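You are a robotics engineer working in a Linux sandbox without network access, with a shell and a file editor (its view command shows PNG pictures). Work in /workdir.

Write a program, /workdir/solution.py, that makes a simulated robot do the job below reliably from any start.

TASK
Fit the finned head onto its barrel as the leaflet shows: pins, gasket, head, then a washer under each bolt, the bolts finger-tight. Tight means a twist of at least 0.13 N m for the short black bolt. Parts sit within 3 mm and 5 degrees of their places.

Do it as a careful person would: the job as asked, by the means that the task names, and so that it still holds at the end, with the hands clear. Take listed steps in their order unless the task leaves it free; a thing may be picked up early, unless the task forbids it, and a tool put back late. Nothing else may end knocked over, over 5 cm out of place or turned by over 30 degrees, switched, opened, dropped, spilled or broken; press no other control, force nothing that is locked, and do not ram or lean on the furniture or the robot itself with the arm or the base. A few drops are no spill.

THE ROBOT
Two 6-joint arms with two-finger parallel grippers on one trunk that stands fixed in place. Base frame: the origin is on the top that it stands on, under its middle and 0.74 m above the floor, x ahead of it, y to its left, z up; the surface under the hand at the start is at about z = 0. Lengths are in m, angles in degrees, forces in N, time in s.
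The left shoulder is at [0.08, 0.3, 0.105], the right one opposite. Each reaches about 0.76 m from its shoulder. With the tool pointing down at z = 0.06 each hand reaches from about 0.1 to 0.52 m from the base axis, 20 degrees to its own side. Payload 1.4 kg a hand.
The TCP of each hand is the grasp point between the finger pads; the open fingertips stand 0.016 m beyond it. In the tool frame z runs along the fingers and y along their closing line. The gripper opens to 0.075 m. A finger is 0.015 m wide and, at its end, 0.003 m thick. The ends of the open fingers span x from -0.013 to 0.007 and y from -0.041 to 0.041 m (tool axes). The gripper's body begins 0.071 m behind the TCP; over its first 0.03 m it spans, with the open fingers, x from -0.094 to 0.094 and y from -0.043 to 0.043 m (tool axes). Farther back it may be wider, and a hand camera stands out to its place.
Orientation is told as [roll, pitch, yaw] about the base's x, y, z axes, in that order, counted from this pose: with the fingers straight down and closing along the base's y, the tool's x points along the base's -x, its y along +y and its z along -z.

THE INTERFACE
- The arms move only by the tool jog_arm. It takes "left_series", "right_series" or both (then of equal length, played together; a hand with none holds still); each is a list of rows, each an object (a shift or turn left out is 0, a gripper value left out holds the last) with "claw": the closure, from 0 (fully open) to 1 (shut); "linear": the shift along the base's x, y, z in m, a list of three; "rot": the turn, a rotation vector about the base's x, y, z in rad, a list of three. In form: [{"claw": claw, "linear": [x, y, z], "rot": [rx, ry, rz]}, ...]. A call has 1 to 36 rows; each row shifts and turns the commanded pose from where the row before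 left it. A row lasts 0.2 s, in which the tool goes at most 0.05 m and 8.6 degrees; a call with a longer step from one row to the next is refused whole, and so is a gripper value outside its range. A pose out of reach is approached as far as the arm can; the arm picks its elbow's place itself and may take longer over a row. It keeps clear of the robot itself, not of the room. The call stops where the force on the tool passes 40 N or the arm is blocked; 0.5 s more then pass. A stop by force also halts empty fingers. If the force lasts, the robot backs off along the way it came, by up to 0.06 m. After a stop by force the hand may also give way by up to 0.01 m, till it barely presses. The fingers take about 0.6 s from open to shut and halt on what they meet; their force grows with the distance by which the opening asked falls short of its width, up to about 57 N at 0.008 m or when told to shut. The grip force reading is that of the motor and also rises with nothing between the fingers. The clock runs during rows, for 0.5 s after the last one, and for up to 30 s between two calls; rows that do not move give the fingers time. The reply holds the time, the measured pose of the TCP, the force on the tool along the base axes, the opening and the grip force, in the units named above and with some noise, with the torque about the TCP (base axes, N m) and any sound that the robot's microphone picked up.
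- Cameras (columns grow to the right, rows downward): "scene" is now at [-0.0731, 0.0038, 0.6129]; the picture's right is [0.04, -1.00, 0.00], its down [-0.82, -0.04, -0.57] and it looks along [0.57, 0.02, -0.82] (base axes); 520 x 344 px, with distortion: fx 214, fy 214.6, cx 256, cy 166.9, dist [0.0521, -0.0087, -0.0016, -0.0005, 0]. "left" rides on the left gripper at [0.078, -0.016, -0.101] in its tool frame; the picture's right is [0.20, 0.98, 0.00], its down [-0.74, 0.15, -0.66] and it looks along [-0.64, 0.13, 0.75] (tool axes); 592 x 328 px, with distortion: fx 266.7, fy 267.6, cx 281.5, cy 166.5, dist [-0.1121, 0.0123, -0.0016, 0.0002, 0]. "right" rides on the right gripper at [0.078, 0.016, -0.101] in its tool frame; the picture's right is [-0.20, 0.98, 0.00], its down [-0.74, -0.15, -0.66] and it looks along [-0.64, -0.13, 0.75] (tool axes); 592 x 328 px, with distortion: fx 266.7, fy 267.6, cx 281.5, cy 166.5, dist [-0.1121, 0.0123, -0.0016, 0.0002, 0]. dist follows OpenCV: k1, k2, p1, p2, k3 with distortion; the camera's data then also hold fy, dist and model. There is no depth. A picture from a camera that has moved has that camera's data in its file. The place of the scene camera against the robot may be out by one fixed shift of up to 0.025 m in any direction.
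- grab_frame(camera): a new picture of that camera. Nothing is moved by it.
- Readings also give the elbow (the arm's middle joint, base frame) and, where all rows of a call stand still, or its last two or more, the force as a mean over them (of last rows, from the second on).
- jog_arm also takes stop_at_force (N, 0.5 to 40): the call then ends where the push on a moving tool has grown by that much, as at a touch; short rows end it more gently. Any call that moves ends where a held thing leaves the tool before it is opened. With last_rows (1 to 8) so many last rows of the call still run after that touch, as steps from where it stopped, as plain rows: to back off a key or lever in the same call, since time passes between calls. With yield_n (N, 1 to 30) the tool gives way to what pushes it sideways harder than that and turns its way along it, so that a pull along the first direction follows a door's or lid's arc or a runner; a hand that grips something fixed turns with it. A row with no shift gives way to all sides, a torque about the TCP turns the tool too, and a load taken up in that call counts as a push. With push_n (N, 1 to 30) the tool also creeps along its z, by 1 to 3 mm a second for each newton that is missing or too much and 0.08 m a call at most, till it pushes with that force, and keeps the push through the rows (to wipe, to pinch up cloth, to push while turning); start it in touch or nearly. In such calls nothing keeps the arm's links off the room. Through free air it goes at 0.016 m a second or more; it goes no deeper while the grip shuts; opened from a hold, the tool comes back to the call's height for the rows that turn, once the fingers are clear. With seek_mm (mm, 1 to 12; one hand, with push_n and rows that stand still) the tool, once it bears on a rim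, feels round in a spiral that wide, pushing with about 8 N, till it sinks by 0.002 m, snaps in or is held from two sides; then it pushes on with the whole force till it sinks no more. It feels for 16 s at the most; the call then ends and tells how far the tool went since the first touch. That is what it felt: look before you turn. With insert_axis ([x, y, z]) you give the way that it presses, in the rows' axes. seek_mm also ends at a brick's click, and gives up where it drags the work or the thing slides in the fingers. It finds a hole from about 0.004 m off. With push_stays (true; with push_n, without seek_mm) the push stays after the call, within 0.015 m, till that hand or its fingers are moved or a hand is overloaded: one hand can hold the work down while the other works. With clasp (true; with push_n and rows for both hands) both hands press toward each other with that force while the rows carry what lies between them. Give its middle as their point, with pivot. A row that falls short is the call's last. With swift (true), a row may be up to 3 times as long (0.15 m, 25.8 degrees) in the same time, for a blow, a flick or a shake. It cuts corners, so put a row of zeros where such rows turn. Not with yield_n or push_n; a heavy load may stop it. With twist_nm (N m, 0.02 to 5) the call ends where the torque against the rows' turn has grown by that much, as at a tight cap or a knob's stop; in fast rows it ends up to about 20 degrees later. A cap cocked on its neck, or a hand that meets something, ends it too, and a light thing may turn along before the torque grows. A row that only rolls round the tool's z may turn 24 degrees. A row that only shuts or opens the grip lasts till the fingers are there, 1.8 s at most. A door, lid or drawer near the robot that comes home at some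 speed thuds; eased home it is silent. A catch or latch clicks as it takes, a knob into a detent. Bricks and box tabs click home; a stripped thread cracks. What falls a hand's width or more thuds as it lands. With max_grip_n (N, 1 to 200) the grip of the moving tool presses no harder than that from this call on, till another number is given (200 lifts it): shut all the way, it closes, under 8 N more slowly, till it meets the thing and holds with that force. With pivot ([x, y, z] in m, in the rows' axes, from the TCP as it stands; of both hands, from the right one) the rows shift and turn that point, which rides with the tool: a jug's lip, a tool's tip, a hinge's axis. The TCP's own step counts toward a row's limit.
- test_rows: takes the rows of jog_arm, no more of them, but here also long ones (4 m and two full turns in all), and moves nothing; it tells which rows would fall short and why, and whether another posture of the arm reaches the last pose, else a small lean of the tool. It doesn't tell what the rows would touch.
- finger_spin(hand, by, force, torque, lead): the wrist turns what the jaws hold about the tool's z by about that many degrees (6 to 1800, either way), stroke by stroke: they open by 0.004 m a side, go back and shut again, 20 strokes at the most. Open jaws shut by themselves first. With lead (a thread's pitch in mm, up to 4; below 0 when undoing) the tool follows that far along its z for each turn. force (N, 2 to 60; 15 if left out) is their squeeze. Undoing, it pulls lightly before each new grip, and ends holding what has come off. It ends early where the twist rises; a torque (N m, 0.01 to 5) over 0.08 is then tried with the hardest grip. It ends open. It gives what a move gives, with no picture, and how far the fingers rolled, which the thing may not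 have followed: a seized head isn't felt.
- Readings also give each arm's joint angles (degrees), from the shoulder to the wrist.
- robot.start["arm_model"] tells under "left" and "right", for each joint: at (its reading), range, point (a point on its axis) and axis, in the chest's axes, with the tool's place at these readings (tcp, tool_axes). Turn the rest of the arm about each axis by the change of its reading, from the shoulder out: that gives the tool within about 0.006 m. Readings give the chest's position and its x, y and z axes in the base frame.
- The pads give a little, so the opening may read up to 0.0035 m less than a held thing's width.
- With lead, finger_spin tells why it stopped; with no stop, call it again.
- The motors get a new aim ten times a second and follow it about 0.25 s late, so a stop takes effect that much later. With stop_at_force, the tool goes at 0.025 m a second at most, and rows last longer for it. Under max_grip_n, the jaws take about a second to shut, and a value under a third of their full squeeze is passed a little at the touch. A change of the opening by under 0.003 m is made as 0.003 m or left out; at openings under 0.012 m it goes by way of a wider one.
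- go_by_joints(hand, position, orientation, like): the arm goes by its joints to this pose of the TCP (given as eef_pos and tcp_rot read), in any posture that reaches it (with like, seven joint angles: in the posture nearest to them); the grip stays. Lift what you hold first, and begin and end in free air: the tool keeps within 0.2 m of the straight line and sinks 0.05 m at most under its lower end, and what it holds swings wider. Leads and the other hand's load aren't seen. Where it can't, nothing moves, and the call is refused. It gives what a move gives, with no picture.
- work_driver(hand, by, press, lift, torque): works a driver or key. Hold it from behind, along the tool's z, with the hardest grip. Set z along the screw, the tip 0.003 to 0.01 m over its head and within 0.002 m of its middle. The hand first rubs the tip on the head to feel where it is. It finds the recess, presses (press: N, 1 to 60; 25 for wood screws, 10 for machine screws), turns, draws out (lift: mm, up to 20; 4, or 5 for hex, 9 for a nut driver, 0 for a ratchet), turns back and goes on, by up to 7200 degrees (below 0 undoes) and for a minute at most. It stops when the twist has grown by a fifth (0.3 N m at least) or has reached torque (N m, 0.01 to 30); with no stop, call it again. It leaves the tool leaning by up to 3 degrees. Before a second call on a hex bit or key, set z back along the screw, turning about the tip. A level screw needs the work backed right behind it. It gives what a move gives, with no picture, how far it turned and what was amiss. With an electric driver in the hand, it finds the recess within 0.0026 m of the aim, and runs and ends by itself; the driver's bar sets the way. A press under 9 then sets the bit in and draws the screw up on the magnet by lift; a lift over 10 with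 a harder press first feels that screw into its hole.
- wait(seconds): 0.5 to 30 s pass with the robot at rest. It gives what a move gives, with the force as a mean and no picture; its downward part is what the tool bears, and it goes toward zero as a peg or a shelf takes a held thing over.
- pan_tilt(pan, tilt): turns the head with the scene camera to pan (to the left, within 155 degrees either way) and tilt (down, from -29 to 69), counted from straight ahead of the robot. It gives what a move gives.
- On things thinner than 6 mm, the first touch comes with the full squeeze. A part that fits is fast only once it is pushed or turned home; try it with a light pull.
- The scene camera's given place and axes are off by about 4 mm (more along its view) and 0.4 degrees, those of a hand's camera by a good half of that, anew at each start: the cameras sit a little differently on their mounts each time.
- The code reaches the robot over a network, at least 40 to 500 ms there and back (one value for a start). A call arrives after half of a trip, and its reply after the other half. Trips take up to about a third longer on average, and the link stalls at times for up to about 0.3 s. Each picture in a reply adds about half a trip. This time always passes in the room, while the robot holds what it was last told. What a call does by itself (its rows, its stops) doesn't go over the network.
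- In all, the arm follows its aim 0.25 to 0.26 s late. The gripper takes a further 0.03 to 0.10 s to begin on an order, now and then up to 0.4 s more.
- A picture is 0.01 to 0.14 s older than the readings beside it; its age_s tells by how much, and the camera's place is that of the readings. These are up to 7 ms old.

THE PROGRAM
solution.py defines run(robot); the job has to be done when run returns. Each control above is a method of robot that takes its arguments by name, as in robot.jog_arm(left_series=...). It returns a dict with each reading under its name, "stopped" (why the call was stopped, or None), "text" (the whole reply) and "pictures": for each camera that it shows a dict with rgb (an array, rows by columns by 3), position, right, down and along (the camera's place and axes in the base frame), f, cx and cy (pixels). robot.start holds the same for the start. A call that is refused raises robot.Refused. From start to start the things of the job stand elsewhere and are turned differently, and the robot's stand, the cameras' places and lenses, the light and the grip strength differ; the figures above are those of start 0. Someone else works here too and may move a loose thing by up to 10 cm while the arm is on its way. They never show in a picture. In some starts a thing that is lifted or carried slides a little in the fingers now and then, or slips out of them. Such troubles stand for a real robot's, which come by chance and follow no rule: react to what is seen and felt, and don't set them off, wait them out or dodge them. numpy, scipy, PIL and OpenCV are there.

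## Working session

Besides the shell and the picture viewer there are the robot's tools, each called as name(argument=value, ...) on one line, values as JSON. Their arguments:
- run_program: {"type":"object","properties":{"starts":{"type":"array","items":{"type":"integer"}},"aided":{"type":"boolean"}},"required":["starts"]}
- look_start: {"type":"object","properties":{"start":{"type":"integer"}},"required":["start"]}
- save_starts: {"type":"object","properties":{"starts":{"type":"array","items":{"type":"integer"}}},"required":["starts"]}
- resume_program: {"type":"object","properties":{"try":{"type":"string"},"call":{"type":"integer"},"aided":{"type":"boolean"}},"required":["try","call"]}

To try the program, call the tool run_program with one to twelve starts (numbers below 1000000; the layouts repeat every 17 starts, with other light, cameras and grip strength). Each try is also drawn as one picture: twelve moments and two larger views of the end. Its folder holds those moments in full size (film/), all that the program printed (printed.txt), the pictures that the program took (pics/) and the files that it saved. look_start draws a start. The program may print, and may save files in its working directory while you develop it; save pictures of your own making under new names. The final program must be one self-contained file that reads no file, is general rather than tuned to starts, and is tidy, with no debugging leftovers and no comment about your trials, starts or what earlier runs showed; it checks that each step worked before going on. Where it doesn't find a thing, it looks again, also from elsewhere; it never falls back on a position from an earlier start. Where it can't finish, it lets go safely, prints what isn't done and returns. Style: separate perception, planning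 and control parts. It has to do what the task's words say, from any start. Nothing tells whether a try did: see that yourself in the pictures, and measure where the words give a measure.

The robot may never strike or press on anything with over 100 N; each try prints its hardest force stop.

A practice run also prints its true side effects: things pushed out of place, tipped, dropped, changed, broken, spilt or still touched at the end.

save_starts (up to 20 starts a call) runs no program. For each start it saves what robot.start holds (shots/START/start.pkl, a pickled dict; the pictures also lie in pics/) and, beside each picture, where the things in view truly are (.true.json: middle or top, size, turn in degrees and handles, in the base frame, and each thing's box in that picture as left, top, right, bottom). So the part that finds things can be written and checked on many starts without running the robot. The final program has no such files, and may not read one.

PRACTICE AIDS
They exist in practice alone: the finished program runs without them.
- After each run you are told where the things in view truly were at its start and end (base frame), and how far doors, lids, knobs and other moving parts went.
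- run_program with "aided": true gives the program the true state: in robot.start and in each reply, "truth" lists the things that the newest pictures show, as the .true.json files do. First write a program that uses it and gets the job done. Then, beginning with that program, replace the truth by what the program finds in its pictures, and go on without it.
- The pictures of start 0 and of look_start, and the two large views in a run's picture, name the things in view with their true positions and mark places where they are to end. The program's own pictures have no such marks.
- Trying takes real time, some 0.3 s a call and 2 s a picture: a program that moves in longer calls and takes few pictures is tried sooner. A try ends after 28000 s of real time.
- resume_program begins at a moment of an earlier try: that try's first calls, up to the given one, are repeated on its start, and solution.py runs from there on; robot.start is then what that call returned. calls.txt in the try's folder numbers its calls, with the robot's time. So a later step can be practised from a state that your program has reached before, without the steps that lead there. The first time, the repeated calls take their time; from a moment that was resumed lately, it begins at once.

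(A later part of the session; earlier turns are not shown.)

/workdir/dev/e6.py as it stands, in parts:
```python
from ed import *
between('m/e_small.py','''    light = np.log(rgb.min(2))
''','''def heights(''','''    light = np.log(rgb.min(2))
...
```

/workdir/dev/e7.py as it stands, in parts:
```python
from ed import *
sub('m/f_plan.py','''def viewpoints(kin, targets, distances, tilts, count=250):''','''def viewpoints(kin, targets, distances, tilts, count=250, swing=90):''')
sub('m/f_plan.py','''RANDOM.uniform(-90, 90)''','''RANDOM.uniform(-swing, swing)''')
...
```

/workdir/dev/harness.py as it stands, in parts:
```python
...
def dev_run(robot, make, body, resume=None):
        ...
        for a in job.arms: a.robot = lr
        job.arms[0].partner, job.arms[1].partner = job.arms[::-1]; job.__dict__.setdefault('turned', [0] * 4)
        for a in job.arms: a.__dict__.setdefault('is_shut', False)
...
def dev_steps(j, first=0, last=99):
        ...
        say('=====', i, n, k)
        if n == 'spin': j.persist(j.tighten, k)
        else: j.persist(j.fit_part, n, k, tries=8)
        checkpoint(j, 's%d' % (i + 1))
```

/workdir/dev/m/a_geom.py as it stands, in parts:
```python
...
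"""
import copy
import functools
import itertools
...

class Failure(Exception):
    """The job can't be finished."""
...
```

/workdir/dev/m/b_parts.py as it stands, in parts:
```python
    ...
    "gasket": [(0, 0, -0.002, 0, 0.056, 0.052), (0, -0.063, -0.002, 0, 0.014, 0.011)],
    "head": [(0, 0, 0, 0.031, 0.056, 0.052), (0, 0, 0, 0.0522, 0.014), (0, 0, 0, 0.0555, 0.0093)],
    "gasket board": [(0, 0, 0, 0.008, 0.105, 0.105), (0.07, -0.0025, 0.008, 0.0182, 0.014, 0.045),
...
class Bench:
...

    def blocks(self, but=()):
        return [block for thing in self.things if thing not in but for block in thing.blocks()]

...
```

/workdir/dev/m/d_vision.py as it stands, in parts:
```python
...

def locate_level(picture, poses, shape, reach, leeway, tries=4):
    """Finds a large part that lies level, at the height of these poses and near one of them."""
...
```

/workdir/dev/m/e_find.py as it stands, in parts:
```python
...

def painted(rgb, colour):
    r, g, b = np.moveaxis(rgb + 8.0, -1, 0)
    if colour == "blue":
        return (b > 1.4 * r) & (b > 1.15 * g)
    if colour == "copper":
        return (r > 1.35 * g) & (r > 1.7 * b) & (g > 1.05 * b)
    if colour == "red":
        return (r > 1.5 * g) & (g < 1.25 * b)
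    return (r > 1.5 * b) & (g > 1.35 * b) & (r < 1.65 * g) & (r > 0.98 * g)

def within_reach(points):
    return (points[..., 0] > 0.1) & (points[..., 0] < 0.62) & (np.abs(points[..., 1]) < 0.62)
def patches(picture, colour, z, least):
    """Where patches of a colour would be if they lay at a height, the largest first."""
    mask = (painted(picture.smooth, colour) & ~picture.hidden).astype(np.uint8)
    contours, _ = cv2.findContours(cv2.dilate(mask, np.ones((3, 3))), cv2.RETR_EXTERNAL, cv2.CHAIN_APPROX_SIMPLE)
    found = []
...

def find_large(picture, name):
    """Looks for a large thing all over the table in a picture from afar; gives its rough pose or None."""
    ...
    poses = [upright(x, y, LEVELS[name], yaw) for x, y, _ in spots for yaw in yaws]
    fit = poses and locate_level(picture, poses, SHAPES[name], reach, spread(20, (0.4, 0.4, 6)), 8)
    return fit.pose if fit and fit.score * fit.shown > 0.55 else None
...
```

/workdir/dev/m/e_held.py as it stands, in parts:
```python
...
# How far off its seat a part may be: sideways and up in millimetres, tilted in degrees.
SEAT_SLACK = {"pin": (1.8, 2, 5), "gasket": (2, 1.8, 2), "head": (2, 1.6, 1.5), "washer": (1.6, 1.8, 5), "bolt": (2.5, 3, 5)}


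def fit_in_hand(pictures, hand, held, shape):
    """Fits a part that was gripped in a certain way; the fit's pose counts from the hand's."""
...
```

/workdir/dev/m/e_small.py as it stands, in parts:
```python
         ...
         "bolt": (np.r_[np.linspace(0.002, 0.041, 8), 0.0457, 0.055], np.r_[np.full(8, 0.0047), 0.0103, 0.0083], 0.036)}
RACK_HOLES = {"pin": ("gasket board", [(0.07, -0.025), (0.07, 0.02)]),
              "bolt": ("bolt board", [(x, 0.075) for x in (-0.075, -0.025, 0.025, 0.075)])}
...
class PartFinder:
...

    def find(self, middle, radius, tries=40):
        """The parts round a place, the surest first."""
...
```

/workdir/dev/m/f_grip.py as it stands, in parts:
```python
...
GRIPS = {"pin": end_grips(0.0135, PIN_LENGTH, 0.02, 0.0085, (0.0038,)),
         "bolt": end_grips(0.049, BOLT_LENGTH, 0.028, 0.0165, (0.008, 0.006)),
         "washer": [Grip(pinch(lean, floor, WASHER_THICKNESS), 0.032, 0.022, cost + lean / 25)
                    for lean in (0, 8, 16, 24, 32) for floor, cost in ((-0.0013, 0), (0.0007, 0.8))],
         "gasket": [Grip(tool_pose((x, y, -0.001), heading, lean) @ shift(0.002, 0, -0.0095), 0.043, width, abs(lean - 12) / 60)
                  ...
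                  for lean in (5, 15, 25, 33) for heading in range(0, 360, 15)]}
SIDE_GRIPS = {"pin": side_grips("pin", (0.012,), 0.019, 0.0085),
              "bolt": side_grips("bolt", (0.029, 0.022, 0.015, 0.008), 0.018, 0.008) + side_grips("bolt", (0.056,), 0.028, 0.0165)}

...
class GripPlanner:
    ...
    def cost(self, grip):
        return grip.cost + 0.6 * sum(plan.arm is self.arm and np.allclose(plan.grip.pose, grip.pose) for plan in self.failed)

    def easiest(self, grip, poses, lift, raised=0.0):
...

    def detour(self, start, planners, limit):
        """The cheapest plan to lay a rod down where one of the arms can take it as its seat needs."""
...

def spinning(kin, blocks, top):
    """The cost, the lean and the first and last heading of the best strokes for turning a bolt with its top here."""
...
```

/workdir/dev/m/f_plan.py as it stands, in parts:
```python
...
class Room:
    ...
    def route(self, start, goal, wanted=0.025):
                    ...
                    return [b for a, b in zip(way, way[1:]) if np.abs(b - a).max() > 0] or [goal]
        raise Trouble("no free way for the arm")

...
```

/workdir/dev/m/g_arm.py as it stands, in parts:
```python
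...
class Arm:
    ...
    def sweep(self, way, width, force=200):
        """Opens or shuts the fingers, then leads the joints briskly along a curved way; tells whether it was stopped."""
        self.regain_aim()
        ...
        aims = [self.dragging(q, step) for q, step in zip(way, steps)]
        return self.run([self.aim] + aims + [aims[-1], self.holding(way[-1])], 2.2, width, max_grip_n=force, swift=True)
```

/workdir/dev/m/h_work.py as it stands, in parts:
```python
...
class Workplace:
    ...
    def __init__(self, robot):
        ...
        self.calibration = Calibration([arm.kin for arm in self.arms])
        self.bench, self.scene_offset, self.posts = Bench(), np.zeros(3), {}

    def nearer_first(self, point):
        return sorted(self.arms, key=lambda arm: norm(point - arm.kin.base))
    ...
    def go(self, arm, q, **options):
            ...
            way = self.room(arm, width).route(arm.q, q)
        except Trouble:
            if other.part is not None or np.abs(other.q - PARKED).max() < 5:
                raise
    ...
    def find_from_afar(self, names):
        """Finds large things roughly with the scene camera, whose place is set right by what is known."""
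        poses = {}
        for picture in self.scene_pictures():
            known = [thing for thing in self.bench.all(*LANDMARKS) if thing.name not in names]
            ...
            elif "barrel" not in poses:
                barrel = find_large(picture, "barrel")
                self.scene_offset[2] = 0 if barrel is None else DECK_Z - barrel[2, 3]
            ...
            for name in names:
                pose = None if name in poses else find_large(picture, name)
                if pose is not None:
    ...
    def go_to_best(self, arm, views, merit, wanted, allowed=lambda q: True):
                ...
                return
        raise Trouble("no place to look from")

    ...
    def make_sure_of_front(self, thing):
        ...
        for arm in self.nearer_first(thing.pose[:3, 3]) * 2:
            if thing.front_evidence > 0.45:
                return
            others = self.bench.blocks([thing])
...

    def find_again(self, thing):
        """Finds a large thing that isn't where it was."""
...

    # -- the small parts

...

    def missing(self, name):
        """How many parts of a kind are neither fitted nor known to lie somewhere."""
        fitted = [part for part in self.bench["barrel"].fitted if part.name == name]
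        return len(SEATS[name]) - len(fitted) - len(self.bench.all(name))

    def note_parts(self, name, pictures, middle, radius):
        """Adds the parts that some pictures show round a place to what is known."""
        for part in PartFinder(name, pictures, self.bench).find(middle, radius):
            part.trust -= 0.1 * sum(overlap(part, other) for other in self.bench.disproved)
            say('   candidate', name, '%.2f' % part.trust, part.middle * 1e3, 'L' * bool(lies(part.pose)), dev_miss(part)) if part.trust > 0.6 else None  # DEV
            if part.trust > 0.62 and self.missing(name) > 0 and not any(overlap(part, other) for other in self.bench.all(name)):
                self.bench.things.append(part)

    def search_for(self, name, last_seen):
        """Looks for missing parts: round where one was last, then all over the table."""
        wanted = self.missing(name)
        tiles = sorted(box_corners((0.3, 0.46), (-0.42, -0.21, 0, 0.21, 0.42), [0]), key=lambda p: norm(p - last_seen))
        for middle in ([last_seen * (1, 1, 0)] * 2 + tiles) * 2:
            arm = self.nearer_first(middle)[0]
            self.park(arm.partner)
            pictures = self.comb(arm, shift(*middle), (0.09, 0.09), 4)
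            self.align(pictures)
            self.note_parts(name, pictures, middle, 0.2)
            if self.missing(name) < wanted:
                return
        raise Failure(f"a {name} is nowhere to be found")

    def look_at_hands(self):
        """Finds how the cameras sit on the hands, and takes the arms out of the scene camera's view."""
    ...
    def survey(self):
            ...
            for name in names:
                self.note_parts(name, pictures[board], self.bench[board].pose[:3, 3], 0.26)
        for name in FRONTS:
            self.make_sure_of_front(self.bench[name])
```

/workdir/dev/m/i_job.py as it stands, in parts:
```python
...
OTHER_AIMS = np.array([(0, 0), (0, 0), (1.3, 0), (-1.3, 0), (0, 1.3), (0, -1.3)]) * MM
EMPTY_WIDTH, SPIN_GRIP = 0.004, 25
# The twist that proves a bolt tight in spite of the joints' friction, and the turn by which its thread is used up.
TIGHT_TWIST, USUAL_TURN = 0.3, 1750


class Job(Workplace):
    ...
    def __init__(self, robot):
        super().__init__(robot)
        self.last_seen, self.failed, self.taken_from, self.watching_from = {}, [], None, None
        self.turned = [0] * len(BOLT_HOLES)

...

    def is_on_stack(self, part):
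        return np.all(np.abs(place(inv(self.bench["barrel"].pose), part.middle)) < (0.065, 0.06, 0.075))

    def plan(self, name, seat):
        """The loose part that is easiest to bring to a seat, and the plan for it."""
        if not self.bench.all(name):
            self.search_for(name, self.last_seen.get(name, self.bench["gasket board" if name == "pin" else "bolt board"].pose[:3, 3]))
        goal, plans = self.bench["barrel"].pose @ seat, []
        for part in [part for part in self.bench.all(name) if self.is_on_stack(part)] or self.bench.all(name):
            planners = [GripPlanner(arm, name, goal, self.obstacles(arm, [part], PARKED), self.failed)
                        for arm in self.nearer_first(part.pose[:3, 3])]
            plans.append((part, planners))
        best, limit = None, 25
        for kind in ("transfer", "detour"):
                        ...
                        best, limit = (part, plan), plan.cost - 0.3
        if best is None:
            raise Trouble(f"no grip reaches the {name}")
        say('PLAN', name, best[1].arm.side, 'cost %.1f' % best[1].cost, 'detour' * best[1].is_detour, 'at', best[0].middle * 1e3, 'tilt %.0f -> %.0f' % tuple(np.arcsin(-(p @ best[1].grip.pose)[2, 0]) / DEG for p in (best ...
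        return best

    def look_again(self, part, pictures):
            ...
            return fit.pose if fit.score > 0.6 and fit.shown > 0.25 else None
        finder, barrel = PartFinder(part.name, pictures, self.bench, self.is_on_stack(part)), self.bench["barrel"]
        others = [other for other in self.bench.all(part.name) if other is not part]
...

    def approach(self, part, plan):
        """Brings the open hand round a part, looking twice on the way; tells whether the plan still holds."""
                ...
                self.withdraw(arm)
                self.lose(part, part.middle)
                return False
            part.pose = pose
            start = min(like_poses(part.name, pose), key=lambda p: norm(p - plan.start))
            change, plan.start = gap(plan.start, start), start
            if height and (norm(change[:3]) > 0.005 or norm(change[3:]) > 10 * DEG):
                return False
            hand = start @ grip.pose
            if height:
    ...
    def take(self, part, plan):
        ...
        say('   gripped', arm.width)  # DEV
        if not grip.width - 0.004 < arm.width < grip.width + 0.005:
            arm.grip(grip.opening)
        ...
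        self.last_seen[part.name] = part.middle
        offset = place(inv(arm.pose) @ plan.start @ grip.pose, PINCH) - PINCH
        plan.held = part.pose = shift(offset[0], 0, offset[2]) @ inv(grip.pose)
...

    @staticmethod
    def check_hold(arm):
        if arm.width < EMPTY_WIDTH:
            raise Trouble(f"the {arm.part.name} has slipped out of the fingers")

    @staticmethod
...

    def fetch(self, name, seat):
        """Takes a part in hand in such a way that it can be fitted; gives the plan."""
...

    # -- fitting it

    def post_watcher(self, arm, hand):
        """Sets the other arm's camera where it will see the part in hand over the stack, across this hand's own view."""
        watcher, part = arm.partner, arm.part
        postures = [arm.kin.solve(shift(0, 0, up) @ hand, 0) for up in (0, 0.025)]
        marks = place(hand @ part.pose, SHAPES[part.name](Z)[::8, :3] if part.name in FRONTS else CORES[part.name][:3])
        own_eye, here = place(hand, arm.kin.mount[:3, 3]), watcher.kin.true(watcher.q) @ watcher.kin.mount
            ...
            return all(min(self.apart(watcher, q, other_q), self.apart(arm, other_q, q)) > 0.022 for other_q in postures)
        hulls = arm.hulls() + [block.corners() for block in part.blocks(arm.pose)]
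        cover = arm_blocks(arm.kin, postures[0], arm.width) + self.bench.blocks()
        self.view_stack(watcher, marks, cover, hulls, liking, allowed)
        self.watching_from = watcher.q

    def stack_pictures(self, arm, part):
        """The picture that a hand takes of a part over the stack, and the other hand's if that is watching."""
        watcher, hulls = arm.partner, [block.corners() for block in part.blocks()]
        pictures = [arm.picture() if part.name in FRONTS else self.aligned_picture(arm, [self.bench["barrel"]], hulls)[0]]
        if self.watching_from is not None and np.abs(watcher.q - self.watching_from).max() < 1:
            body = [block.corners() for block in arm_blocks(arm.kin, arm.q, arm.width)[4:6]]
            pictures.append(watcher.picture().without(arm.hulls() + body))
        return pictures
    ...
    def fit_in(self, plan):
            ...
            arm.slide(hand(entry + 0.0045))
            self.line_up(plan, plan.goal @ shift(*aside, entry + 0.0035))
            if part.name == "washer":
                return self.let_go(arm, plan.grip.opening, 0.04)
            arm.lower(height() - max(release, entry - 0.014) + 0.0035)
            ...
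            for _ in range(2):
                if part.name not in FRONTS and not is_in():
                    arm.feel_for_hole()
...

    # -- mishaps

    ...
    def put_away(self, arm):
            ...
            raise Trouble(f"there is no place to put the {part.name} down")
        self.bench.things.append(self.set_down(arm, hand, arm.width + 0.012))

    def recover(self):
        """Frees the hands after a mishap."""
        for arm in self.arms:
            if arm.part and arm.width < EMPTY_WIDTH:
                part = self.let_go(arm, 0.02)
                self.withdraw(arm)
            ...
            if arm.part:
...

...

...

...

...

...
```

```bash
cd /workdir/dev; cp -r m m_041; cat > t1.py <<'E'
from ed import *
# ---- geometry / parts
sub('m/a_geom.py','''class Failure(Exception):''','''class NoRoom(Trouble):
    """An arm can't get where it is wanted."""


class Failure(Exception):''')
sub('m/b_parts.py','"head": [(0, 0, 0, 0.031, 0.056, 0.052)','"head": [(0, 0, 0, BOSS_HEIGHT, 0.056, 0.052)')
sub('m/b_parts.py','''    def blocks(self, but=()):
''','''    def known(self, name):
        """The parts of a kind whose places are known, be they loose or fitted."""
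        barrel = self["barrel"]
        return self.all(name) + [Thing(name, barrel.pose @ part.pose) for part in barrel.fitted if part.name == name]

    def is_over_stack(self, point):
        return np.all(np.abs(place(inv(self["barrel"].pose), point)[:2]) < (0.065, 0.06))

    def blocks(self, but=()):
''')
sub('m/f_plan.py','raise Trouble("no free way for the arm")','raise NoRoom("no free way for the arm")')
# ---- finding
between('m/e_find.py','def painted(','def within_reach','''def painted(rgb, colour):
    """Which pixels have a colour, once the light's own colour is taken out."""
    r, g, b = np.moveaxis((rgb + 8) / np.median(rgb + 8, (0, 1)), -1, 0)
    return {"blue": (b > 1.35 * r) & (b > 1.15 * g), "copper": (r > 1.3 * g) & (g > 1.17 * b),
            "red": (r > 1.45 * g) & (g < 1.2 * b)}[colour]


''')
sub('m/e_find.py','def find_large(picture, name):','def find_large(picture, name, shape):')
sub('m/e_find.py','locate_level(picture, poses, SHAPES[name], reach','locate_level(picture, poses, shape, reach')
sub('m/e_held.py','"gasket": (2, 1.8, 2), "head": (2, 1.6, 1.5), "washer": (1.6, 1.8, 5)','"gasket": (3, 2.8, 2.5), "head": (3, 2.4, 2), "washer": (2.7, 1.8, 5)')
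sub('m/e_small.py','''    def find(self, middle, radius, tries=40):''','''    def confirm(self, pose):
        """The part at a pose or, if one shows much better there, just beside it; None if none shows."""
        is_racked = any(norm((pose - hole)[:3, 3]) < 0.004 for hole in self.in_rack())
        first = self.fit(pose, self.RACK_BONUS[self.name] * is_racked)
        for part in self.find(first.middle, 0.009, 5):
            is_alike = abs(part.pose[:3, 2] @ pose[:3, 2]) > 0.94 and overlap(part, Thing(self.name, pose))
            if is_alike and part.trust > max(first.trust + 0.15, SURE):
                return part
        say('   confirm %.2f' % first.trust, (first.pose - pose)[:3, 3] * 1e3, dev_miss(first))  # DEV
        return first if first.trust > 0.24 + 0.09 * len(self.pictures) else None

    def find(self, middle, radius, tries=60):''')
sub('m/e_small.py','''RACK_HOLES = {''','''SURE = 0.62     # the trust from which on a part counts as found
RACK_HOLES = {''')
# ---- grips
G='m/f_grip.py'
sub(G,'((-0.0013, 0), (0.0007, 0.8))','((-0.0013, 0), (0.0012, 0.8))')
sub(G,'0.028, 0.0165, (0.008','0.028, 0.0177, (0.008'); sub(G,'(0.056,), 0.028, 0.0165)','(0.056,), 0.028, 0.0177)')
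sub(G,'''        return grip.cost + 0.6 * sum(plan.arm is self.arm and np.allclose(plan.grip.pose, grip.pose) for plan in self.failed)
''','''        """A grip costs more once it has gone wrong, and a little more once anything has with this arm."""
        return grip.cost + sum(0.25 + 0.5 * (plan.grip is grip) for plan in self.failed if plan.arm is self.arm)
''')
between(G,'    def detour(','def spinning(','''    def rests(self, start):
        """Groups of poses in which a part may be laid down: a large one turned where it is, a rod on a free spot."""
        if self.name in FRONTS:
            near = [block for block in self.blocks if block.corners()[:, 2].max() > start[2, 3] + 0.001]
            for rest in (start @ turn(2, yaw) for yaw in (90, -90, 60, -60, 120, -120, 30, -30, 150, -150)):
                body = skin(Thing(self.name, rest).blocks()[0].corners(), 0.01)
                if min(block.distance(body).min() for block in near) > 0.003:
                    yield [rest]
        else:
            yaws = np.arange(0, 360, 20.0)
            for spot, ground in self.free_spots():
                yield lying(self.name, ground, np.tile(spot, (len(yaws), 1)), yaws)

    def detour(self, start, planners, limit):
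        """The cheapest plan to lay a part down so that one of the arms can take it as its seat needs."""
        takings = [(*self.taking(grip, start), grip) for grip in DETOUR_GRIPS.get(self.name, []) if limit > DETOUR_COST]
        takings = sorted(((cost + self.cost(grip) + DETOUR_COST, first, grip) for cost, first, grip in takings), key=lambda t: t[0])
        takings, best = [taking for taking in takings if taking[0] < limit][:40 if self.name in FRONTS else 6], None
        for rests in self.rests(start) if takings else []:
            for rest in rests:
                onward = cheapest(planner.transfer(rest, min(limit - takings[0][0], 3)) for planner in planners)
                for take, first, grip in takings if onward else []:
                    put, last = self.easiest(grip, [rest], HOVER, 0.002)
                    if take + put + onward.cost < limit:
                        limit = take + put + onward.cost
                        best = Transfer(self.arm, grip, first, last, limit)
                        best.is_detour = True
            if best and best.cost < takings[0][0] + 1.5:
                break
        return best


''')
sub(G,'''SIDE_GRIPS = {"pin": side_grips("pin", (0.012,), 0.019, 0.0085),
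              "bolt": ''','''DETOUR_GRIPS = {"head": GRIPS["head"], "pin": side_grips("pin", (0.012,), 0.019, 0.0085),
                "bolt": ''')
# ---- workplace
W='m/h_work.py'
sub(W,'''        self.bench, self.scene_offset, self.posts = Bench(), np.zeros(3), {}
''','''        self.bench, self.scene_offset, self.posts = Bench(), np.zeros(3), {}
        self.last_seen, self.doubts_barrel = {}, False
''')
sub(W,'''        except Trouble:
            if other.part is not None''','''        except NoRoom:
            if other.part is not None''')
sub(W,'''                except Trouble:
                    continue''','''                except NoRoom:
                    continue''')
sub(W,'raise Trouble("no place to look from")','raise NoRoom("no place to look from")')
sub(W,'''        poses = {}
        for picture in self.scene_pictures():''','''        poses, shapes = {}, {**SHAPES, **{thing.name: thing.outline for thing in self.bench.things}}
        for picture in self.scene_pictures():''')
sub(W,'find_large(picture, "barrel")','find_large(picture, "barrel", shapes["barrel"])')
sub(W,'find_large(picture, name)','find_large(picture, name, shapes[name])')
sub(W,'''            if thing.front_evidence > 0.45:
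''','''            if thing.front_evidence > 0.45 and self.calibration.count(thing=thing):
''')
between(W,'    def find_again(','    # -- the small parts','''    def find_again(self, name):
        """Finds a large thing that isn't where it was; the barrel keeps what has been fitted to it."""
        for arm in self.arms:
            self.park(arm)
        thing = Thing(name, self.find_from_afar([name])[name])
        for old in self.bench.all(name):
            self.bench.things.remove(old)
            thing = Thing(name, min((thing.pose, thing.pose @ turn(2, 180)), key=lambda pose: norm(pose - old.pose)))
            thing.fitted, thing.front_evidence, self.posts = old.fitted, bool(old.fitted), {}
        self.bench.things.append(thing)
        self.make_sure_of_front(thing)

    def view_stack(self, arm, marks, cover, hulls=(), liking=lambda camera: 0, allowed=lambda q: True, aligning=True):
        """A picture from a place where the hand's camera sees some points on or over the stack, and the stack to align it by."""
        barrel = self.bench["barrel"]
        stack, others = place(barrel.pose, barrel.outline(Z)[::8, :3]), self.bench.blocks([barrel]) * aligning
        if arm not in self.posts:
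            self.posts[arm] = list(viewpoints(arm.kin, [barrel.pose[:3, 3] + 0.03 * Z], (0.16, 0.42), (-15, 55), 2500, 150))

        def shown(camera):
            return view_of(arm.lens, camera, marks, cover).mean(), view_of(arm.lens, camera, stack, others).mean()

        def merit(_, camera):
            sight = marks.mean(0) - camera[:3, 3]
            return (2 * np.minimum(shown(camera), (1, 0.85)).sum() - 4 * max(norm(sight), 0.17)
                    - 2 * abs(unit(sight)[2] + 0.65) + liking(camera))
        views = self.posts[arm] + [(arm.q, arm.kin.true(arm.q) @ arm.kin.mount)]
        views = [(q, camera) for q, camera in views if min(shown(camera)) > 0.35]
        for _ in range(3):
            self.go_to_best(arm, views, merit, 0.03, allowed)
            picture, aligned = self.aligned_picture(arm, [barrel], hulls) if aligning else (arm.picture(), True)
            if aligned:
                say('   view merit %.2f' % merit(0, picture.pose), 'sight', marks.mean(0) - picture.pose[:3, 3])  # DEV
                return picture
            views = [view for view in views if np.abs(view[0] - arm.q).max() > 20]
        self.doubts_barrel = True
        raise Trouble("the barrel isn't where it was")

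    def seat_pictures(self, part):
        """Pictures from two sides of a place on the stack where a part may be."""
        marks, cover = place(part.pose, marks_of(part.name)), self.bench.blocks()
        marks = marks[np.min([block.distance(marks) for block in cover], 0) > 0]
        arm, pictures = self.nearer_first(part.middle)[0], []

        def liking(camera):
            return sum(2 * min(norm((camera - picture.pose)[:3, 3]) / 0.15, 1) for picture in pictures)
        with self.bench.supposing(part):
            self.park(arm.partner)
            for _ in range(2):
                pictures.append(self.view_stack(arm, marks, cover, liking=liking, aligning=part.name not in FRONTS))
        return pictures

''')
between(W,'    def missing(','    def look_at_hands','''    def missing(self, name):
        """How many parts of a kind are neither fitted nor known to lie somewhere."""
        return len(SEATS[name]) - len(self.bench.known(name))

    def note_parts(self, name, pictures, middle, radius):
        """Adds the parts that some pictures show round a place to what is known."""
        for part in PartFinder(name, pictures, self.bench, radius < 0.1).find(middle, radius):
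            part.trust -= 0.1 * sum(overlap(part, other) for other in self.bench.disproved)
            say('   candidate', name, '%.2f' % part.trust, part.middle * 1e3, 'L' * bool(lies(part.pose)), dev_miss(part)) if part.trust > 0.6 else None  # DEV
            if part.trust > SURE and self.missing(name) and not any(overlap(part, other) for other in self.bench.known(name)):
                self.bench.things.append(part)

    def search_for(self, name):
        """Looks for missing small parts: round where one was last, then all over the table."""
        wanted, last_seen = self.missing(name), self.last_seen[name] * (1, 1, 0)
        tiles = sorted(box_corners((0.3, 0.46), (-0.42, -0.21, 0, 0.21, 0.42), [0]), key=lambda p: norm(p - last_seen))
        for middle in ([last_seen] * 2 + tiles) * 2:
            arm = self.nearer_first(middle)[0]
            self.park(arm.partner)
            pictures = self.comb(arm, shift(*middle), (0.09, 0.09), 4)
            self.align(pictures)
            self.note_parts(name, pictures, middle, 0.2)
            if self.missing(name) < wanted:
                return
        raise Failure(f"a {name} is nowhere to be found")

''')
sub(W,'''                self.note_parts(name, pictures[board], self.bench[board].pose[:3, 3], 0.26)
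''','''                self.last_seen[name] = self.bench[board].pose[:3, 3]
                self.note_parts(name, pictures[board], self.last_seen[name], 0.26)
''')
sub('m/b_parts.py','''    def is_over_stack(''','''    @contextlib.contextmanager
    def supposing(self, thing):
        """For a while, counts on a thing that may be there."""
        self.things.append(thing)
        try:
            yield
        finally:
            self.things.remove(thing)

    def is_over_stack(''')
sub('m/a_geom.py','import copy\n','import contextlib\nimport copy\n')
sub('m/e_held.py','def fit_in_hand(','''def marks_of(name):
    """Points that a camera should see to tell where a part is."""
    return SHAPES[name](Z)[::8, :3] if name in FRONTS else CORES[name]


def fit_in_hand(''')
E
python3 t1.py; grep -n "def track" -A42 m/d_vision.py | head -70
```

```text
166:def track(pictures, pose, shape, leeway, reaches=(6, 5, 4, 3, 2, 2), centre=None, pivot=(0, 0, 0)):
167-    """Draws a shape onto the edges in the pictures, within a leeway along its own axes and about a pivot.
168-
169-    A shape is a function that gives the outline seen from a point in the thing's own frame.
170-    """
171-    centre = pose if centre is None else centre
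172-    stiff = adjoint(inv(shift(*pivot))) / leeway[:, None]
173-    firmness = stiff.T @ stiff
174-    for reach in reaches:
175-        found = []
176-        for picture in pictures:
177-            outline = shape(place(inv(pose), picture.pose[:3, 3]))
178-            found.append((picture, outline[:, :3], *nearest_edges(picture, inv(picture.pose) @ pose, outline, reach)))
179-        weight = np.concatenate([f[4] for f in found])
180-        for _ in range(2):
181-            misses, slopes = zip(*[edge_misses(f[0], pose, *f[1:4]) for f in found])
182-            misses, slopes = np.concatenate(misses), np.vstack(slopes)
183-            weighted = slopes.T * (weight / (1 + (misses / (0.25 * reach)) ** 2))
184-            step = -np.linalg.solve(weighted @ slopes + firmness,
185-                                    weighted @ misses + firmness @ untwist(inv(centre) @ pose))
186-            pose = pose @ twist(step)
187-    shown = np.concatenate([f[5] for f in found])
188-    agree = (weight > 0) & (np.abs(misses + slopes @ step) < 0.8)
189-    return Fit(pose, agree, shown, weighted @ slopes)
190-
191-
192-def edge_misses(picture, pose, points, targets, normals):
193-    """Distances in pixels from the edges, and how they change with a twist of the pose."""
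194-    local = inv(picture.pose) @ pose
195-    seen = place(local, points)
196-    pixels = picture.project(seen)
197-    pull = np.stack([((picture.project(seen + 1e-6 * axis) - pixels) * normals).sum(1) * 1e6
198-                     for axis in local[:3, :3].T], 1)
199-    return ((pixels - targets) * normals).sum(1), np.c_[pull, np.cross(points, pull)]
200-
201-
202-def edge_directions(picture):
203-    """Eight maps of how surely an edge of each direction passes near a pixel."""
204-    if not hasattr(picture, "directions"):
205-        image = cv2.GaussianBlur(picture.smooth, (0, 0), 0.7)
206-        gx, gy = cv2.Sobel(image, cv2.CV_32F, 1, 0) / 8, cv2.Sobel(image, cv2.CV_32F, 0, 1) / 8
207-        a, b = (gx * gx - gy * gy).mean(2), (2 * gx * gy).mean(2)
208-        maps = [np.maximum((a * np.cos(k * np.pi / 4) + b * np.sin(k * np.pi / 4)) / (np.hypot(a, b) + 9), 0) ** 2
```

```bash
cd /workdir/dev; cat > t1.py <<'E'
from ed import *
W='m/h_work.py'
sub(W,'def note_parts(self, name, pictures, middle, radius):','def note_parts(self, name, pictures, middle, radius, on_stack=False):')
sub(W,'self.bench, radius < 0.1)','self.bench, on_stack)')
sub(W,'for other in self.bench.disproved)','for other in self.bench.disproved if other.name == name)')
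J='m/i_job.py'
sub(J,'''EMPTY_WIDTH, SPIN_GRIP = 0.004, 25
# The twist that proves a bolt tight in spite of the joints' friction, and the turn by which its thread is used up.
TIGHT_TWIST, USUAL_TURN = 0.3, 1750
''','''EMPTY_WIDTH, WIDTH_SLACK, SPIN_GRIP, WASHER_SHORT = 0.004, 0.0034, 25, 0.0006
# The twists that tell of a bolt's coming home and that prove it tight in spite of the joints' friction,
# and the turn by which its thread is used up.
RISING_TWIST, TIGHT_TWIST, USUAL_TURN = 0.125, 0.3, 1750
''')
sub(J,'''        self.last_seen, self.failed, self.taken_from, self.watching_from = {}, [], None, None
''','''        self.tried, self.taken_from, self.watching_from = {}, None, None
''')
between(J,'    def is_on_stack(','        best, limit = None, 25','''    def is_on_stack(self, part):
        return self.bench.is_over_stack(part.middle)

    def plan(self, name, seat, tried):
        """The loose part that is easiest to bring to a seat, and the plan for it."""
        goal, plans = self.bench["barrel"].pose @ seat, []
        for part in [part for part in self.bench.all(name) if self.is_on_stack(part)] or self.bench.all(name):
            planners = [GripPlanner(arm, name, goal, self.obstacles(arm, [part], PARKED), tried)
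                        for arm in self.nearer_first(part.pose[:3, 3])]
            plans.append((part, planners))
''')
sub(J,'''        if best is None:
            raise Trouble(f"no grip reaches the {name}")
''','''        if best is None:
            self.lose(plans[0][0])
            raise Trouble(f"no grip reaches the {name}")
''')
between(J,'        finder, barrel = PartFinder(','    def approach(','''        found = PartFinder(part.name, pictures, self.bench, self.is_on_stack(part)).confirm(part.pose)
        return found and found.pose

    def lose(self, part):
        """Notes that a part isn't where it was taken to be."""
        self.bench.things.remove(part)
        self.bench.disproved.append(part)
        self.last_seen[part.name] = part.middle

''')
sub(J,'''                self.lose(part, part.middle)
                return False
''','''                self.lose(part)
                raise Trouble(f"a {part.name} isn't where it was")
''')
sub(J,'''            if height and (norm(change[:3]) > 0.005 or norm(change[3:]) > 10 * DEG):
                return False
''','''            if norm(change[:3]) > 0.005 or norm(change[3:]) > 10 * DEG:
                self.withdraw(arm)
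                return False
''')
between(J,'        if not grip.width - 0.004 < arm.width','        offset = place','''        if abs(arm.width - grip.width) > WIDTH_SLACK:
            arm.grip(grip.opening)
            self.withdraw(arm)
            self.lose(part)
            raise Trouble(f"the fingers didn't close on the {part.name} as planned")
        self.bench.things.remove(part)
        self.calibration.forget(part)
''')
sub(J,'''    @staticmethod
    def let_go(arm, opening, height=0.0):
        part, arm.part = arm.part, None
        part.pose = arm.pose @ part.pose
''','''    def let_go(self, arm, opening, height=0.0):
        """Opens the hand; the part counts as missing till it is seen again."""
        part, arm.part = arm.part, None
        part.pose = arm.pose @ part.pose
        self.last_seen[part.name] = part.middle
''')
between(J,'    def fetch(','    # -- fitting it','''    def fetch(self, name, seat, tried):
        """Takes a part in hand in such a way that it can be fitted; gives the plan."""
        for _ in range(6):
            part, plan = self.plan(name, seat, tried)
            if self.approach(part, plan):
                tried.append(plan)
                self.take(part, plan)
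                if not plan.is_detour:
                    return plan
                self.lay_down(plan)
                tried.pop()
        raise Trouble(f"no hold was got on a {name}")

''')
sub(J,'''place(hand @ part.pose, SHAPES[part.name](Z)[::8, :3] if part.name in FRONTS else CORES[part.name][:3])''',
 '''place(hand @ part.pose, marks_of(part.name)[:None if part.name in FRONTS else 3])''')
between(J,'        hulls = arm.hulls() + [block.corners() for block in part.blocks(arm.pose)]','    def stack_pictures','''        cover = arm_blocks(arm.kin, postures[0], arm.width) + self.bench.blocks()
        for _ in range(2):
            hulls = arm.hulls() + [block.corners() for block in part.blocks(arm.pose)]
            try:
                self.view_stack(watcher, marks, cover, hulls, liking, allowed)
                self.watching_from = watcher.q
                return
            except NoRoom:
                self.park(arm)

''')
sub(J,'''across this hand's own view."""''','''across this hand's own view.

        Where there is no room for it, the part is fitted without.
        """''')
sub(J,'self.watching_from).max() < 1:','self.watching_from).max() < 3:')
sub(J,'''            self.line_up(plan, plan.goal @ shift(*aside, entry + 0.0035))
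            if part.name == "washer":
                return''','''            mark = plan.goal @ shift(*aside, entry + 0.0035)
            if part.name == "washer":
                mark[:2, 3] += WASHER_SHORT * unit((arm.pose @ arm.kin.mount - mark)[:2, 3])
            self.line_up(plan, mark)
            if part.name == "washer":
                return''')
sub(J,'if part.name not in FRONTS and not is_in():','if part.name != "gasket" and not is_in():')
between(J,'    def seat_pictures(','    # -- mishaps','''    def seat(self, name, hole):
        return self.bench["barrel"].pose @ SEATS[name][hole]

    def accept(self, name, hole, pose):
        """Counts a part as fitted if it has been seen on its seat; tells whether it has."""
        if not is_seated(name, pose, self.seat(name, hole)):
            return False
        aside = (inv(self.seat(name, hole)) @ pose)[:2, 3] * (name == "washer")
        self.bench["barrel"].fitted.append(Thing(name, shift(*aside) @ SEATS[name][hole]))
        return True

    def glance_at_seat(self, arm, name, hole):
        """Tells whether the cameras, from where they are, see a part on its seat."""
        pictures = self.stack_pictures(arm, Thing(name, self.seat(name, hole)))
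        return self.accept(name, hole, find_on_stack(pictures[-1:] if name in FRONTS else pictures, name, self.seat(name, hole)))

    def look_at_seat(self, name, hole):
        """Tells whether a part is on its seat, as seen from two sides; notes one that is elsewhere on the stack."""
        pictures = self.seat_pictures(Thing(name, self.seat(name, hole)))
        pose = find_on_stack(pictures, name, self.seat(name, hole))
        if self.accept(name, hole, pose):
            return True
        if pose is not None:
            self.bench.things.append(Thing(name, pose))
        elif name not in FRONTS:
            self.note_parts(name, pictures, self.bench["barrel"].pose[:3, 3], 0.065, on_stack=True)
        return False

''')
sub(J,'''        self.bench.things.append(self.set_down(arm, hand, arm.width + 0.012))
''','''        self.set_down(arm, hand, arm.width + 0.012)
''')
between(J,'    def recover(','    def fitted(','''    def recover(self):
        """Frees the hands after a mishap."""
        for arm in self.arms:
            if arm.part:
                arm.rest()
            if arm.part and arm.width < EMPTY_WIDTH:
                self.let_go(arm, 0.02)
            elif not arm.part and arm.is_shut:
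                arm.grip(max(arm.width + 0.012, SPIN_OPENING))
            self.withdraw(arm)
            if arm.part:
                self.put_away(arm)
        if self.doubts_barrel:
            self.doubts_barrel = False
            self.find_again("barrel")

    # -- one part after the other

''')
between(J,'        return shift(*aside / 2) @ SEATS','    # -- turning the bolts','''        return shift(*aside - unit(aside) * min(norm(aside) / 2, 0.0006)) @ SEATS[name][hole]

    def check_washer(self, hole):
        """Sets a washer right again if a bolt has pushed it aside."""
        self.bench["barrel"].fitted.remove(self.fitted("washer", hole))
        self.last_seen["washer"] = self.seat("washer", hole)[:3, 3]
        self.persist(self.fit_part, "washer", hole, tries=5)

    def fit_part(self, name, hole):
        """Makes one try at fitting a part."""
        tried = self.tried.setdefault((name, hole), [])
        if self.missing(name) and self.bench.is_over_stack(self.last_seen[name]) and self.look_at_seat(name, hole):
            return
        if self.missing(name):
            (self.find_again if name in FRONTS else self.search_for)(name)
        if name == "bolt" and tried and not any(map(self.is_on_stack, self.bench.all(name))):
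            self.check_washer(hole)
        plan = self.fetch(name, self.aim_for(name, hole), tried)
        self.fit_in(plan)
        if not (self.glance_at_seat(plan.arm, name, hole) or self.look_at_seat(name, hole)):
            raise Trouble(f"the {name} isn't on its seat")

''')
between(J,'            if not near_end:\n','        arm.grip(SPIN_OPENING)\n        arm.rise','''            if near_end and self.feels_tight(arm, stroke(6)):
                break
            was_stopped = not near_end and arm.sweep(stroke(15), 0, SPIN_GRIP)
            self.turned[hole] += first - last
            say('   stroke', '%.0f' % self.turned[hole], 'w', arm.width, 'Tz', arm.torque[2], (place(arm.pose, PINCH) - place(hand(last), PINCH)) * 1e3, 'F', arm.force)  # DEV
            if near_end and not self.holds_bolt(arm):
                self.doubts_barrel = True
                raise Trouble("the fingers don't hold the bolt's head")
            if self.turned[hole] > 2 * USUAL_TURN:
                self.turned[hole] = 0
                raise Trouble("a bolt doesn't get tight")
            near_end = was_stopped or not self.holds_bolt(arm) or arm.torque[2] > RISING_TWIST or self.turned[hole] > USUAL_TURN
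            if was_stopped:
                arm.grip(SPIN_OPENING)
                arm.slide(hand(last))
            if arm.sweep(stroke(15)[::-1], SPIN_OPENING):
                raise Trouble("the hand was stopped in turning back")
''')
sub(J,'''    @staticmethod
    def feels_tight(arm, way):''','''    @staticmethod
    def holds_bolt(arm):
        return 0.013 < arm.width < 0.022

    def feels_tight(self, arm, way):''')
sub(J,'TIGHT_TWIST and 0.013 < arm.width < 0.022:','TIGHT_TWIST and self.holds_bolt(arm):')
sub(J,'name, hole, tries=8','name, hole, tries=10')
sub('harness.py','n, k, tries=8','n, k, tries=10')
sub('harness.py',"job.__dict__.setdefault('turned', [0] * 4)","job.__dict__.setdefault('turned', [0] * 4); job.__dict__.setdefault('tried', {}); job.__dict__.setdefault('doubts_barrel', False); job.posts = {}\n        for n in ('pin', 'washer', 'bolt'): job.last_seen.setdefault(n, job.bench['gasket board' if n == 'pin' else 'bolt board'].pose[:3, 3])")
E
python3 t1.py; grep -n "was_stopped" -B6 -A3 m/i_job.py | sed -n 1,20p; python3 - <<'E'
exec(open('/workdir/dev/lib.py').read())
motion('041_start42',672,679)
E
```

```text
397-        arm.slide(hand(first))
398-        near_end = self.turned[hole] > 0
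399-        while True:
400-            arm.settle(hand(first), slack=2.5, height_slack=2, twist_slack=8, rounds=3)
401-            if near_end and self.feels_tight(arm, stroke(6)):
402-                break
403:            was_stopped = not near_end and arm.sweep(stroke(15), 0, SPIN_GRIP)
404-            self.turned[hole] += first - last
405-            say('   stroke', '%.0f' % self.turned[hole], 'w', arm.width, 'Tz', arm.torque[2], (place(arm.pose, PINCH) - place(hand(last), PINCH)) * 1e3, 'F', arm.force)  # DEV
406-            if near_end and not self.holds_bolt(arm):
407-                self.doubts_barrel = True
408-                raise Trouble("the fingers don't hold the bolt's head")
409-            if self.turned[hole] > 2 * USUAL_TURN:
410-                self.turned[hole] = 0
411-                raise Trouble("a bolt doesn't get tight")
412:            near_end = was_stopped or not self.holds_bolt(arm) or arm.torque[2] > RISING_TWIST or self.turned[hole] > USUAL_TURN
413:            if was_stopped:
414-                arm.grip(SPIN_OPENING)
415-                arm.slide(hand(last))
416-            if arm.sweep(stroke(15)[::-1], SPIN_OPENING):
672 jog_arm 1619.1 left [274.3  89.1 152.4] [-2.8, -9.1, 14.1] F [-0.6, -0.8, 0.0] w 0.0315 0.0 
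673 jog_arm 1623.0 left [274.3  86.  153.6] [4.1, -8.2, -105.2] F [-1.6, -1.0, 1.0] w 0.0185 25.0 
674 jog_arm 1626.5 left [272.6  89.3 152.2] [-2.9, -9.2, 13.9] F [0.0, 0.4, 0.4] w 0.0315 0.1 
675 jog_arm 1630.8 left [273.7  85.3 153.7] [4.1, -8.4, -104.5] F [-1.9, -0.2, 0.3] w 0.0161 21.9 
676 jog_arm 1634.3 left [273.3  88.5 152.1] [-2.8, -9.4, 13.9] F [1.0, 0.0, -0.3] w 0.0311 0.1 
677 jog_arm 1638.8 left [270.   72.1 154. ] [4.2, -11.2, -106.2] F [0.2, -0.7, 0.6] w 0.0 41.0 stopped in row 12 (left hand): the held thing left the tool; the commanded pose is now the measured one
678 jog_arm 1640.6 left [269.7  71.7 154. ] [4.2, -11.2, -106.3] F [0.0, 0.1, 0.1] w 0.012 0.1 
679 go_by_joints 1641.7 left [269.7  71.4 154.1] [4.1, -11.3, -106.3] F [-0.7, 0.9, -0.4] w 0.012 0.1 
```

```bash
cd /workdir/dev; cat > t1.py <<'E'
from ed import *
J='m/i_job.py'; W='m/h_work.py'
between(J,'            if near_end and self.feels_tight(arm, stroke(6)):','        arm.grip(SPIN_OPENING)\n        arm.rise','''            if near_end and self.feels_tight(arm, stroke(6)):
                break
            self.turned[hole] += first - last
            if not near_end:
                arm.sweep(stroke(15), 0, SPIN_GRIP)
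            say('   stroke', '%.0f' % self.turned[hole], 'w', arm.width, 'Tz', arm.torque[2], (place(arm.pose, PINCH) - place(hand(last), PINCH)) * 1e3, 'F', arm.force)  # DEV
            if not self.holds_bolt(arm):
                raise Trouble("the fingers don't hold the bolt's head")
            if self.turned[hole] > 2 * USUAL_TURN:
                self.turned[hole] = 0
                raise Trouble("a bolt doesn't get tight")
            near_end = arm.torque[2] > RISING_TWIST or self.turned[hole] + first - last > USUAL_TURN
            arm.sweep(stroke(15)[::-1], SPIN_OPENING)
''')
sub(J,'0.125, 0.3, 1750','0.125, 0.3, 1700')
sub(J,'''        self.aligned_picture(arm, [barrel])
        arm.slide(hand(first))''','''        self.doubts_barrel = not self.aligned_picture(arm, [barrel])[1]
        arm.slide(hand(first))''')
sub(J,'arm.grip(max(arm.width + 0.012, SPIN_OPENING))','arm.grip(arm.width + 0.012)')
sub(J,'job.tighten, hole))','job.tighten, hole, tries=5))')
sub('harness.py','j.persist(j.tighten, k)','j.persist(j.tighten, k, tries=5)')
A='m/g_arm.py'
sub(A,'''then leads the joints briskly along a curved way; tells whether it was stopped."""''','''and then leads the joints briskly along a curved way."""''')
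sub(A,'''        return self.run([self.aim] + aims + [aims[-1], self.holding(way[-1])], 2.2, width, max_grip_n=force, swift=True)''','''        if self.run([self.aim] + aims + [aims[-1], self.holding(way[-1])], 2.2, width, max_grip_n=force, swift=True):
            raise Trouble("the arm was stopped in a turn")''')
sub(W,'''        for old in self.bench.all(name):
            self.bench.things.remove(old)
''','''        for old in self.bench.all(name):
            if norm((thing.pose - old.pose)[:2, 3]) < 0.01:
                return
            self.bench.things.remove(old)
''')
E
python3 t1.py
cat > t2.py <<'E'
exec(open('lib.py').read())
S=pickle.load(open('scenes.pkl','rb')); print(type(S), type(S[0]) if isinstance(S,list) else list(S)[:3], [type(x) for x in S[0]] if isinstance(S,list) else '')
E
python3 t2.py; cat prep2.py | head -20
```

```text
<class 'dict'> [0, 1, 2] 
# survey pictures of full runs -> sv_N.pkl (true frame)
exec(open('lib.py').read())
import re
for run in sys.argv[1:]:
    n0=int(re.search(r'CHECKPOINT s0 call (\d+)',open(rundir(run)+'/out.txt').read()).group(1))
    S=[p for p in shots(run) if p.n<=n0+3]; L=[l for l in log(run)[1:] if l[3]['n']<=n0]; x=L[-1][3]
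    T={}
    for l in L:
        for o in l[2].get('truth') or []:
            if 'yaw' in o: T[o['name'],tuple(o['centre'])]=o
    T=list(T.values()); b=Bench(); b.things=[Thing(n,P) for n,P,_ in x['things'] if n in LEVELS]; pics=[]
    for p in S:
        if p.cam!='scene' and 12<p.n<=n0:
            p.kin.set_flaws(x[p.cam][1]); p.pose=p.kin.true(p.q)@p.kin.mount
            c=b.register(p,b.all(*LANDMARKS),spread(1.2,.3)); p.pose=p.pose if c is None else c@p.pose
            p.__dict__.pop('directions',None); pics.append(p)
    o=np.array([[*b[n].pose[:2,3],*truepose(T,n)[:2,3]] for n in LANDMARKS]); a,t=o[:,:2]@(1,1j),o[:,2:]@(1,1j)
    r=np.angle(((t-t.mean())*(a-a.mean()).conj()).sum()); d=t.mean()-a.mean()*np.exp(1j*r); W=upright(d.real,d.imag,0,r/DEG)
    for p in pics: p.pose=W@p.pose; del p.smooth,p.kin,p.x
    for t in b.things: t.pose=W@t.pose
```

```bash
cd /workdir/dev; cat > t2.py <<'E'
exec(open('lib.py').read())
S=pickle.load(open('scenes.pkl','rb')); v=S[0]; print(list(S), type(v), [type(x) for x in v] if isinstance(v,(list,tuple)) else list(v)[:10])
E
python3 t2.py
```

```text
[0, 1, 2, 3, 4, 5, 6, 7, 8, 9, 10, 11, 12, 13, 14, 15, 16, 17, 18, 19, 20, 21, 22, 24, 26, 27, 28, 32, 33, 25, 29, 30, 35, 36, 37, 38, 39, 40, 41, 42, 43, 44, 46, 47] <class 'dict'> ['rgb', 'smooth', 'lens', 'dist', 'pose', 'height', 'width', 'hidden', 'cam', 'truth']
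```

```bash
cd /workdir/dev; cat > t2.py <<'E'
exec(open('lib.py').read())
from multiprocessing import Pool
S=pickle.load(open('scenes.pkl','rb'))
def job(s):
    p=Picture.__new__(Picture); p.__dict__.update(S[s]); out=[]
    for n in PAINTS:
        if not one(p.truth,NAMES[n][0]): out.append('%s n/a'%n); continue
        T=truepose(p.truth,n); sp=patches(p,*PAINTS[n],0.012 if n=='head' else 0.05)
        d=[norm((q-T[:3,3])[:2]) for q in sp]; rank=int(np.argmin(d)) if d else -1
        f=find_large(p,n,SHAPES[n]); e=None if f is None else norm((f-T)[:2,3])*1e3
        if e is None or e>45 or rank!=0 or len(sp)>2: out.append('%s patches %d rank %d d %.0f e %s'%(n,len(sp),rank,min(d+[9])*1e3,e and round(e)))
    return s,out
for s,o in Pool(2).map(job,list(S)):
    if o: print(s,o)
E
time python3 t2.py
```

```text
0 ['gasket patches 2 rank 1 d 17 e 19']
3 ['head patches 4 rank 2 d 12 e 16']
5 ['head patches 7 rank 3 d 11 e None']
11 ['head patches 3 rank 0 d 20 e 12']
14 ['head patches 9 rank 3 d 17 e None']
15 ['head patches 5 rank 3 d 10 e None']
47 ['gasket patches 2 rank 1 d 10 e 14']
real	0m7.820s
user	0m13.911s
sys	0m0.468s
```

```bash
cd /workdir/dev; cat > t2.py <<'E'
exec(open('lib.py').read())
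S=pickle.load(open('scenes.pkl','rb')); ims=[]
for s in (3,5,14,15,11,39):
    p=Picture.__new__(Picture); p.__dict__.update(S[s]); im=p.rgb.copy(); m=painted(p.smooth,'red'); im2=im.copy(); im2[m]=(0,255,0); ims.append(im2[60:300,40:480])
save('a.png',grid(ims,3))
E
rm -f ../v/a.png; python3 t2.py
```

```text
(no output)
```

View /workdir/v/a.png

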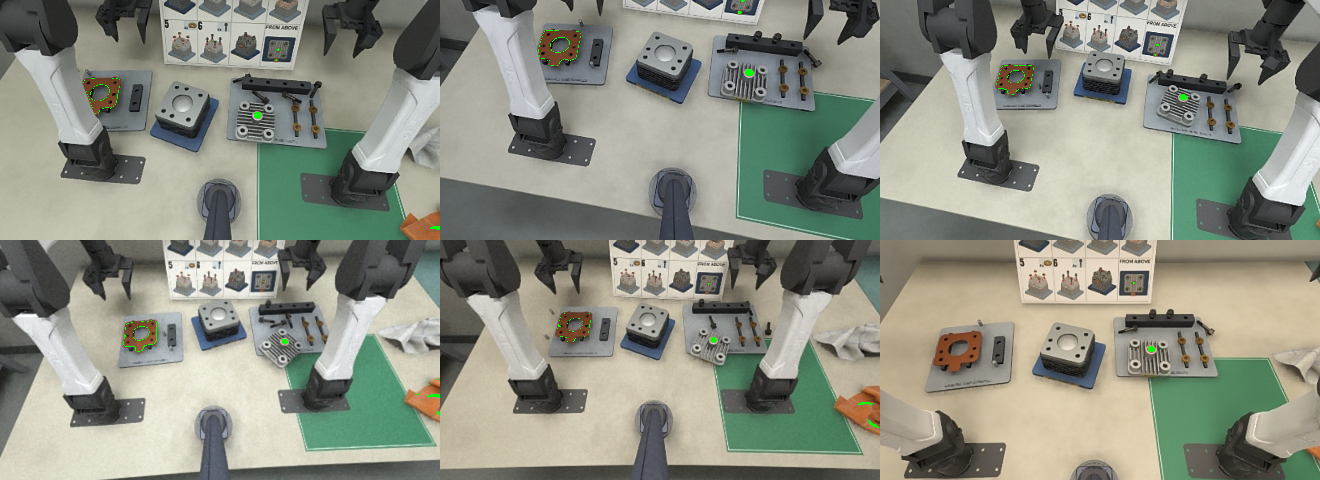

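```bash
cd /workdir/dev; python3 - <<'E'
from ed import *
sub('m/e_find.py','''    mask = (painted(picture.smooth, colour) & ~picture.hidden).astype(np.uint8)
    contours, _ = cv2.findContours(cv2.dilate(mask, np.ones((3, 3))),''','''    mask = cv2.erode((painted(picture.smooth, colour) & ~picture.hidden).astype(np.uint8), np.ones((3, 3)))
    contours, _ = cv2.findContours(cv2.dilate(mask, np.ones((5, 5))),''')
E
cat > t2.py <<'E'
exec(open('lib.py').read())
from multiprocessing import Pool
S=pickle.load(open('scenes.pkl','rb'))
def job(s):
    p=Picture.__new__(Picture); p.__dict__.update(S[s]); out=[]
    for n in PAINTS:
        if not one(p.truth,NAMES[n][0]): out.append('%s n/a'%n); continue
        T=truepose(p.truth,n); sp=patches(p,*PAINTS[n],0.012 if n=='head' else 0.05)
        d=[norm((q-T[:3,3])[:2]) for q in sp]; rank=int(np.argmin(d)) if d else -1
        f=find_large(p,n,SHAPES[n]); e=None if f is None else norm((f-T)[:2,3])*1e3
        if e is None or e>35 or rank!=0 or len(sp)>2 or min(d)>.035: out.append('%s patches %d rank %d d %.0f e %s'%(n,len(sp),rank,min(d+[9])*1e3,e and round(e)))
    return s,out
for s,o in Pool(2).map(job,list(S)):
    if o: print(s,o)
E
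time python3 t2.py
```

```text
0 ['gasket patches 2 rank 1 d 17 e 19']
13 ['barrel patches 1 rank 0 d 36 e 18']
30 ['barrel patches 1 rank 0 d 43 e 9']
47 ['gasket patches 2 rank 1 d 10 e 14']
real	0m6.995s
user	0m12.362s
sys	0m0.406s
```

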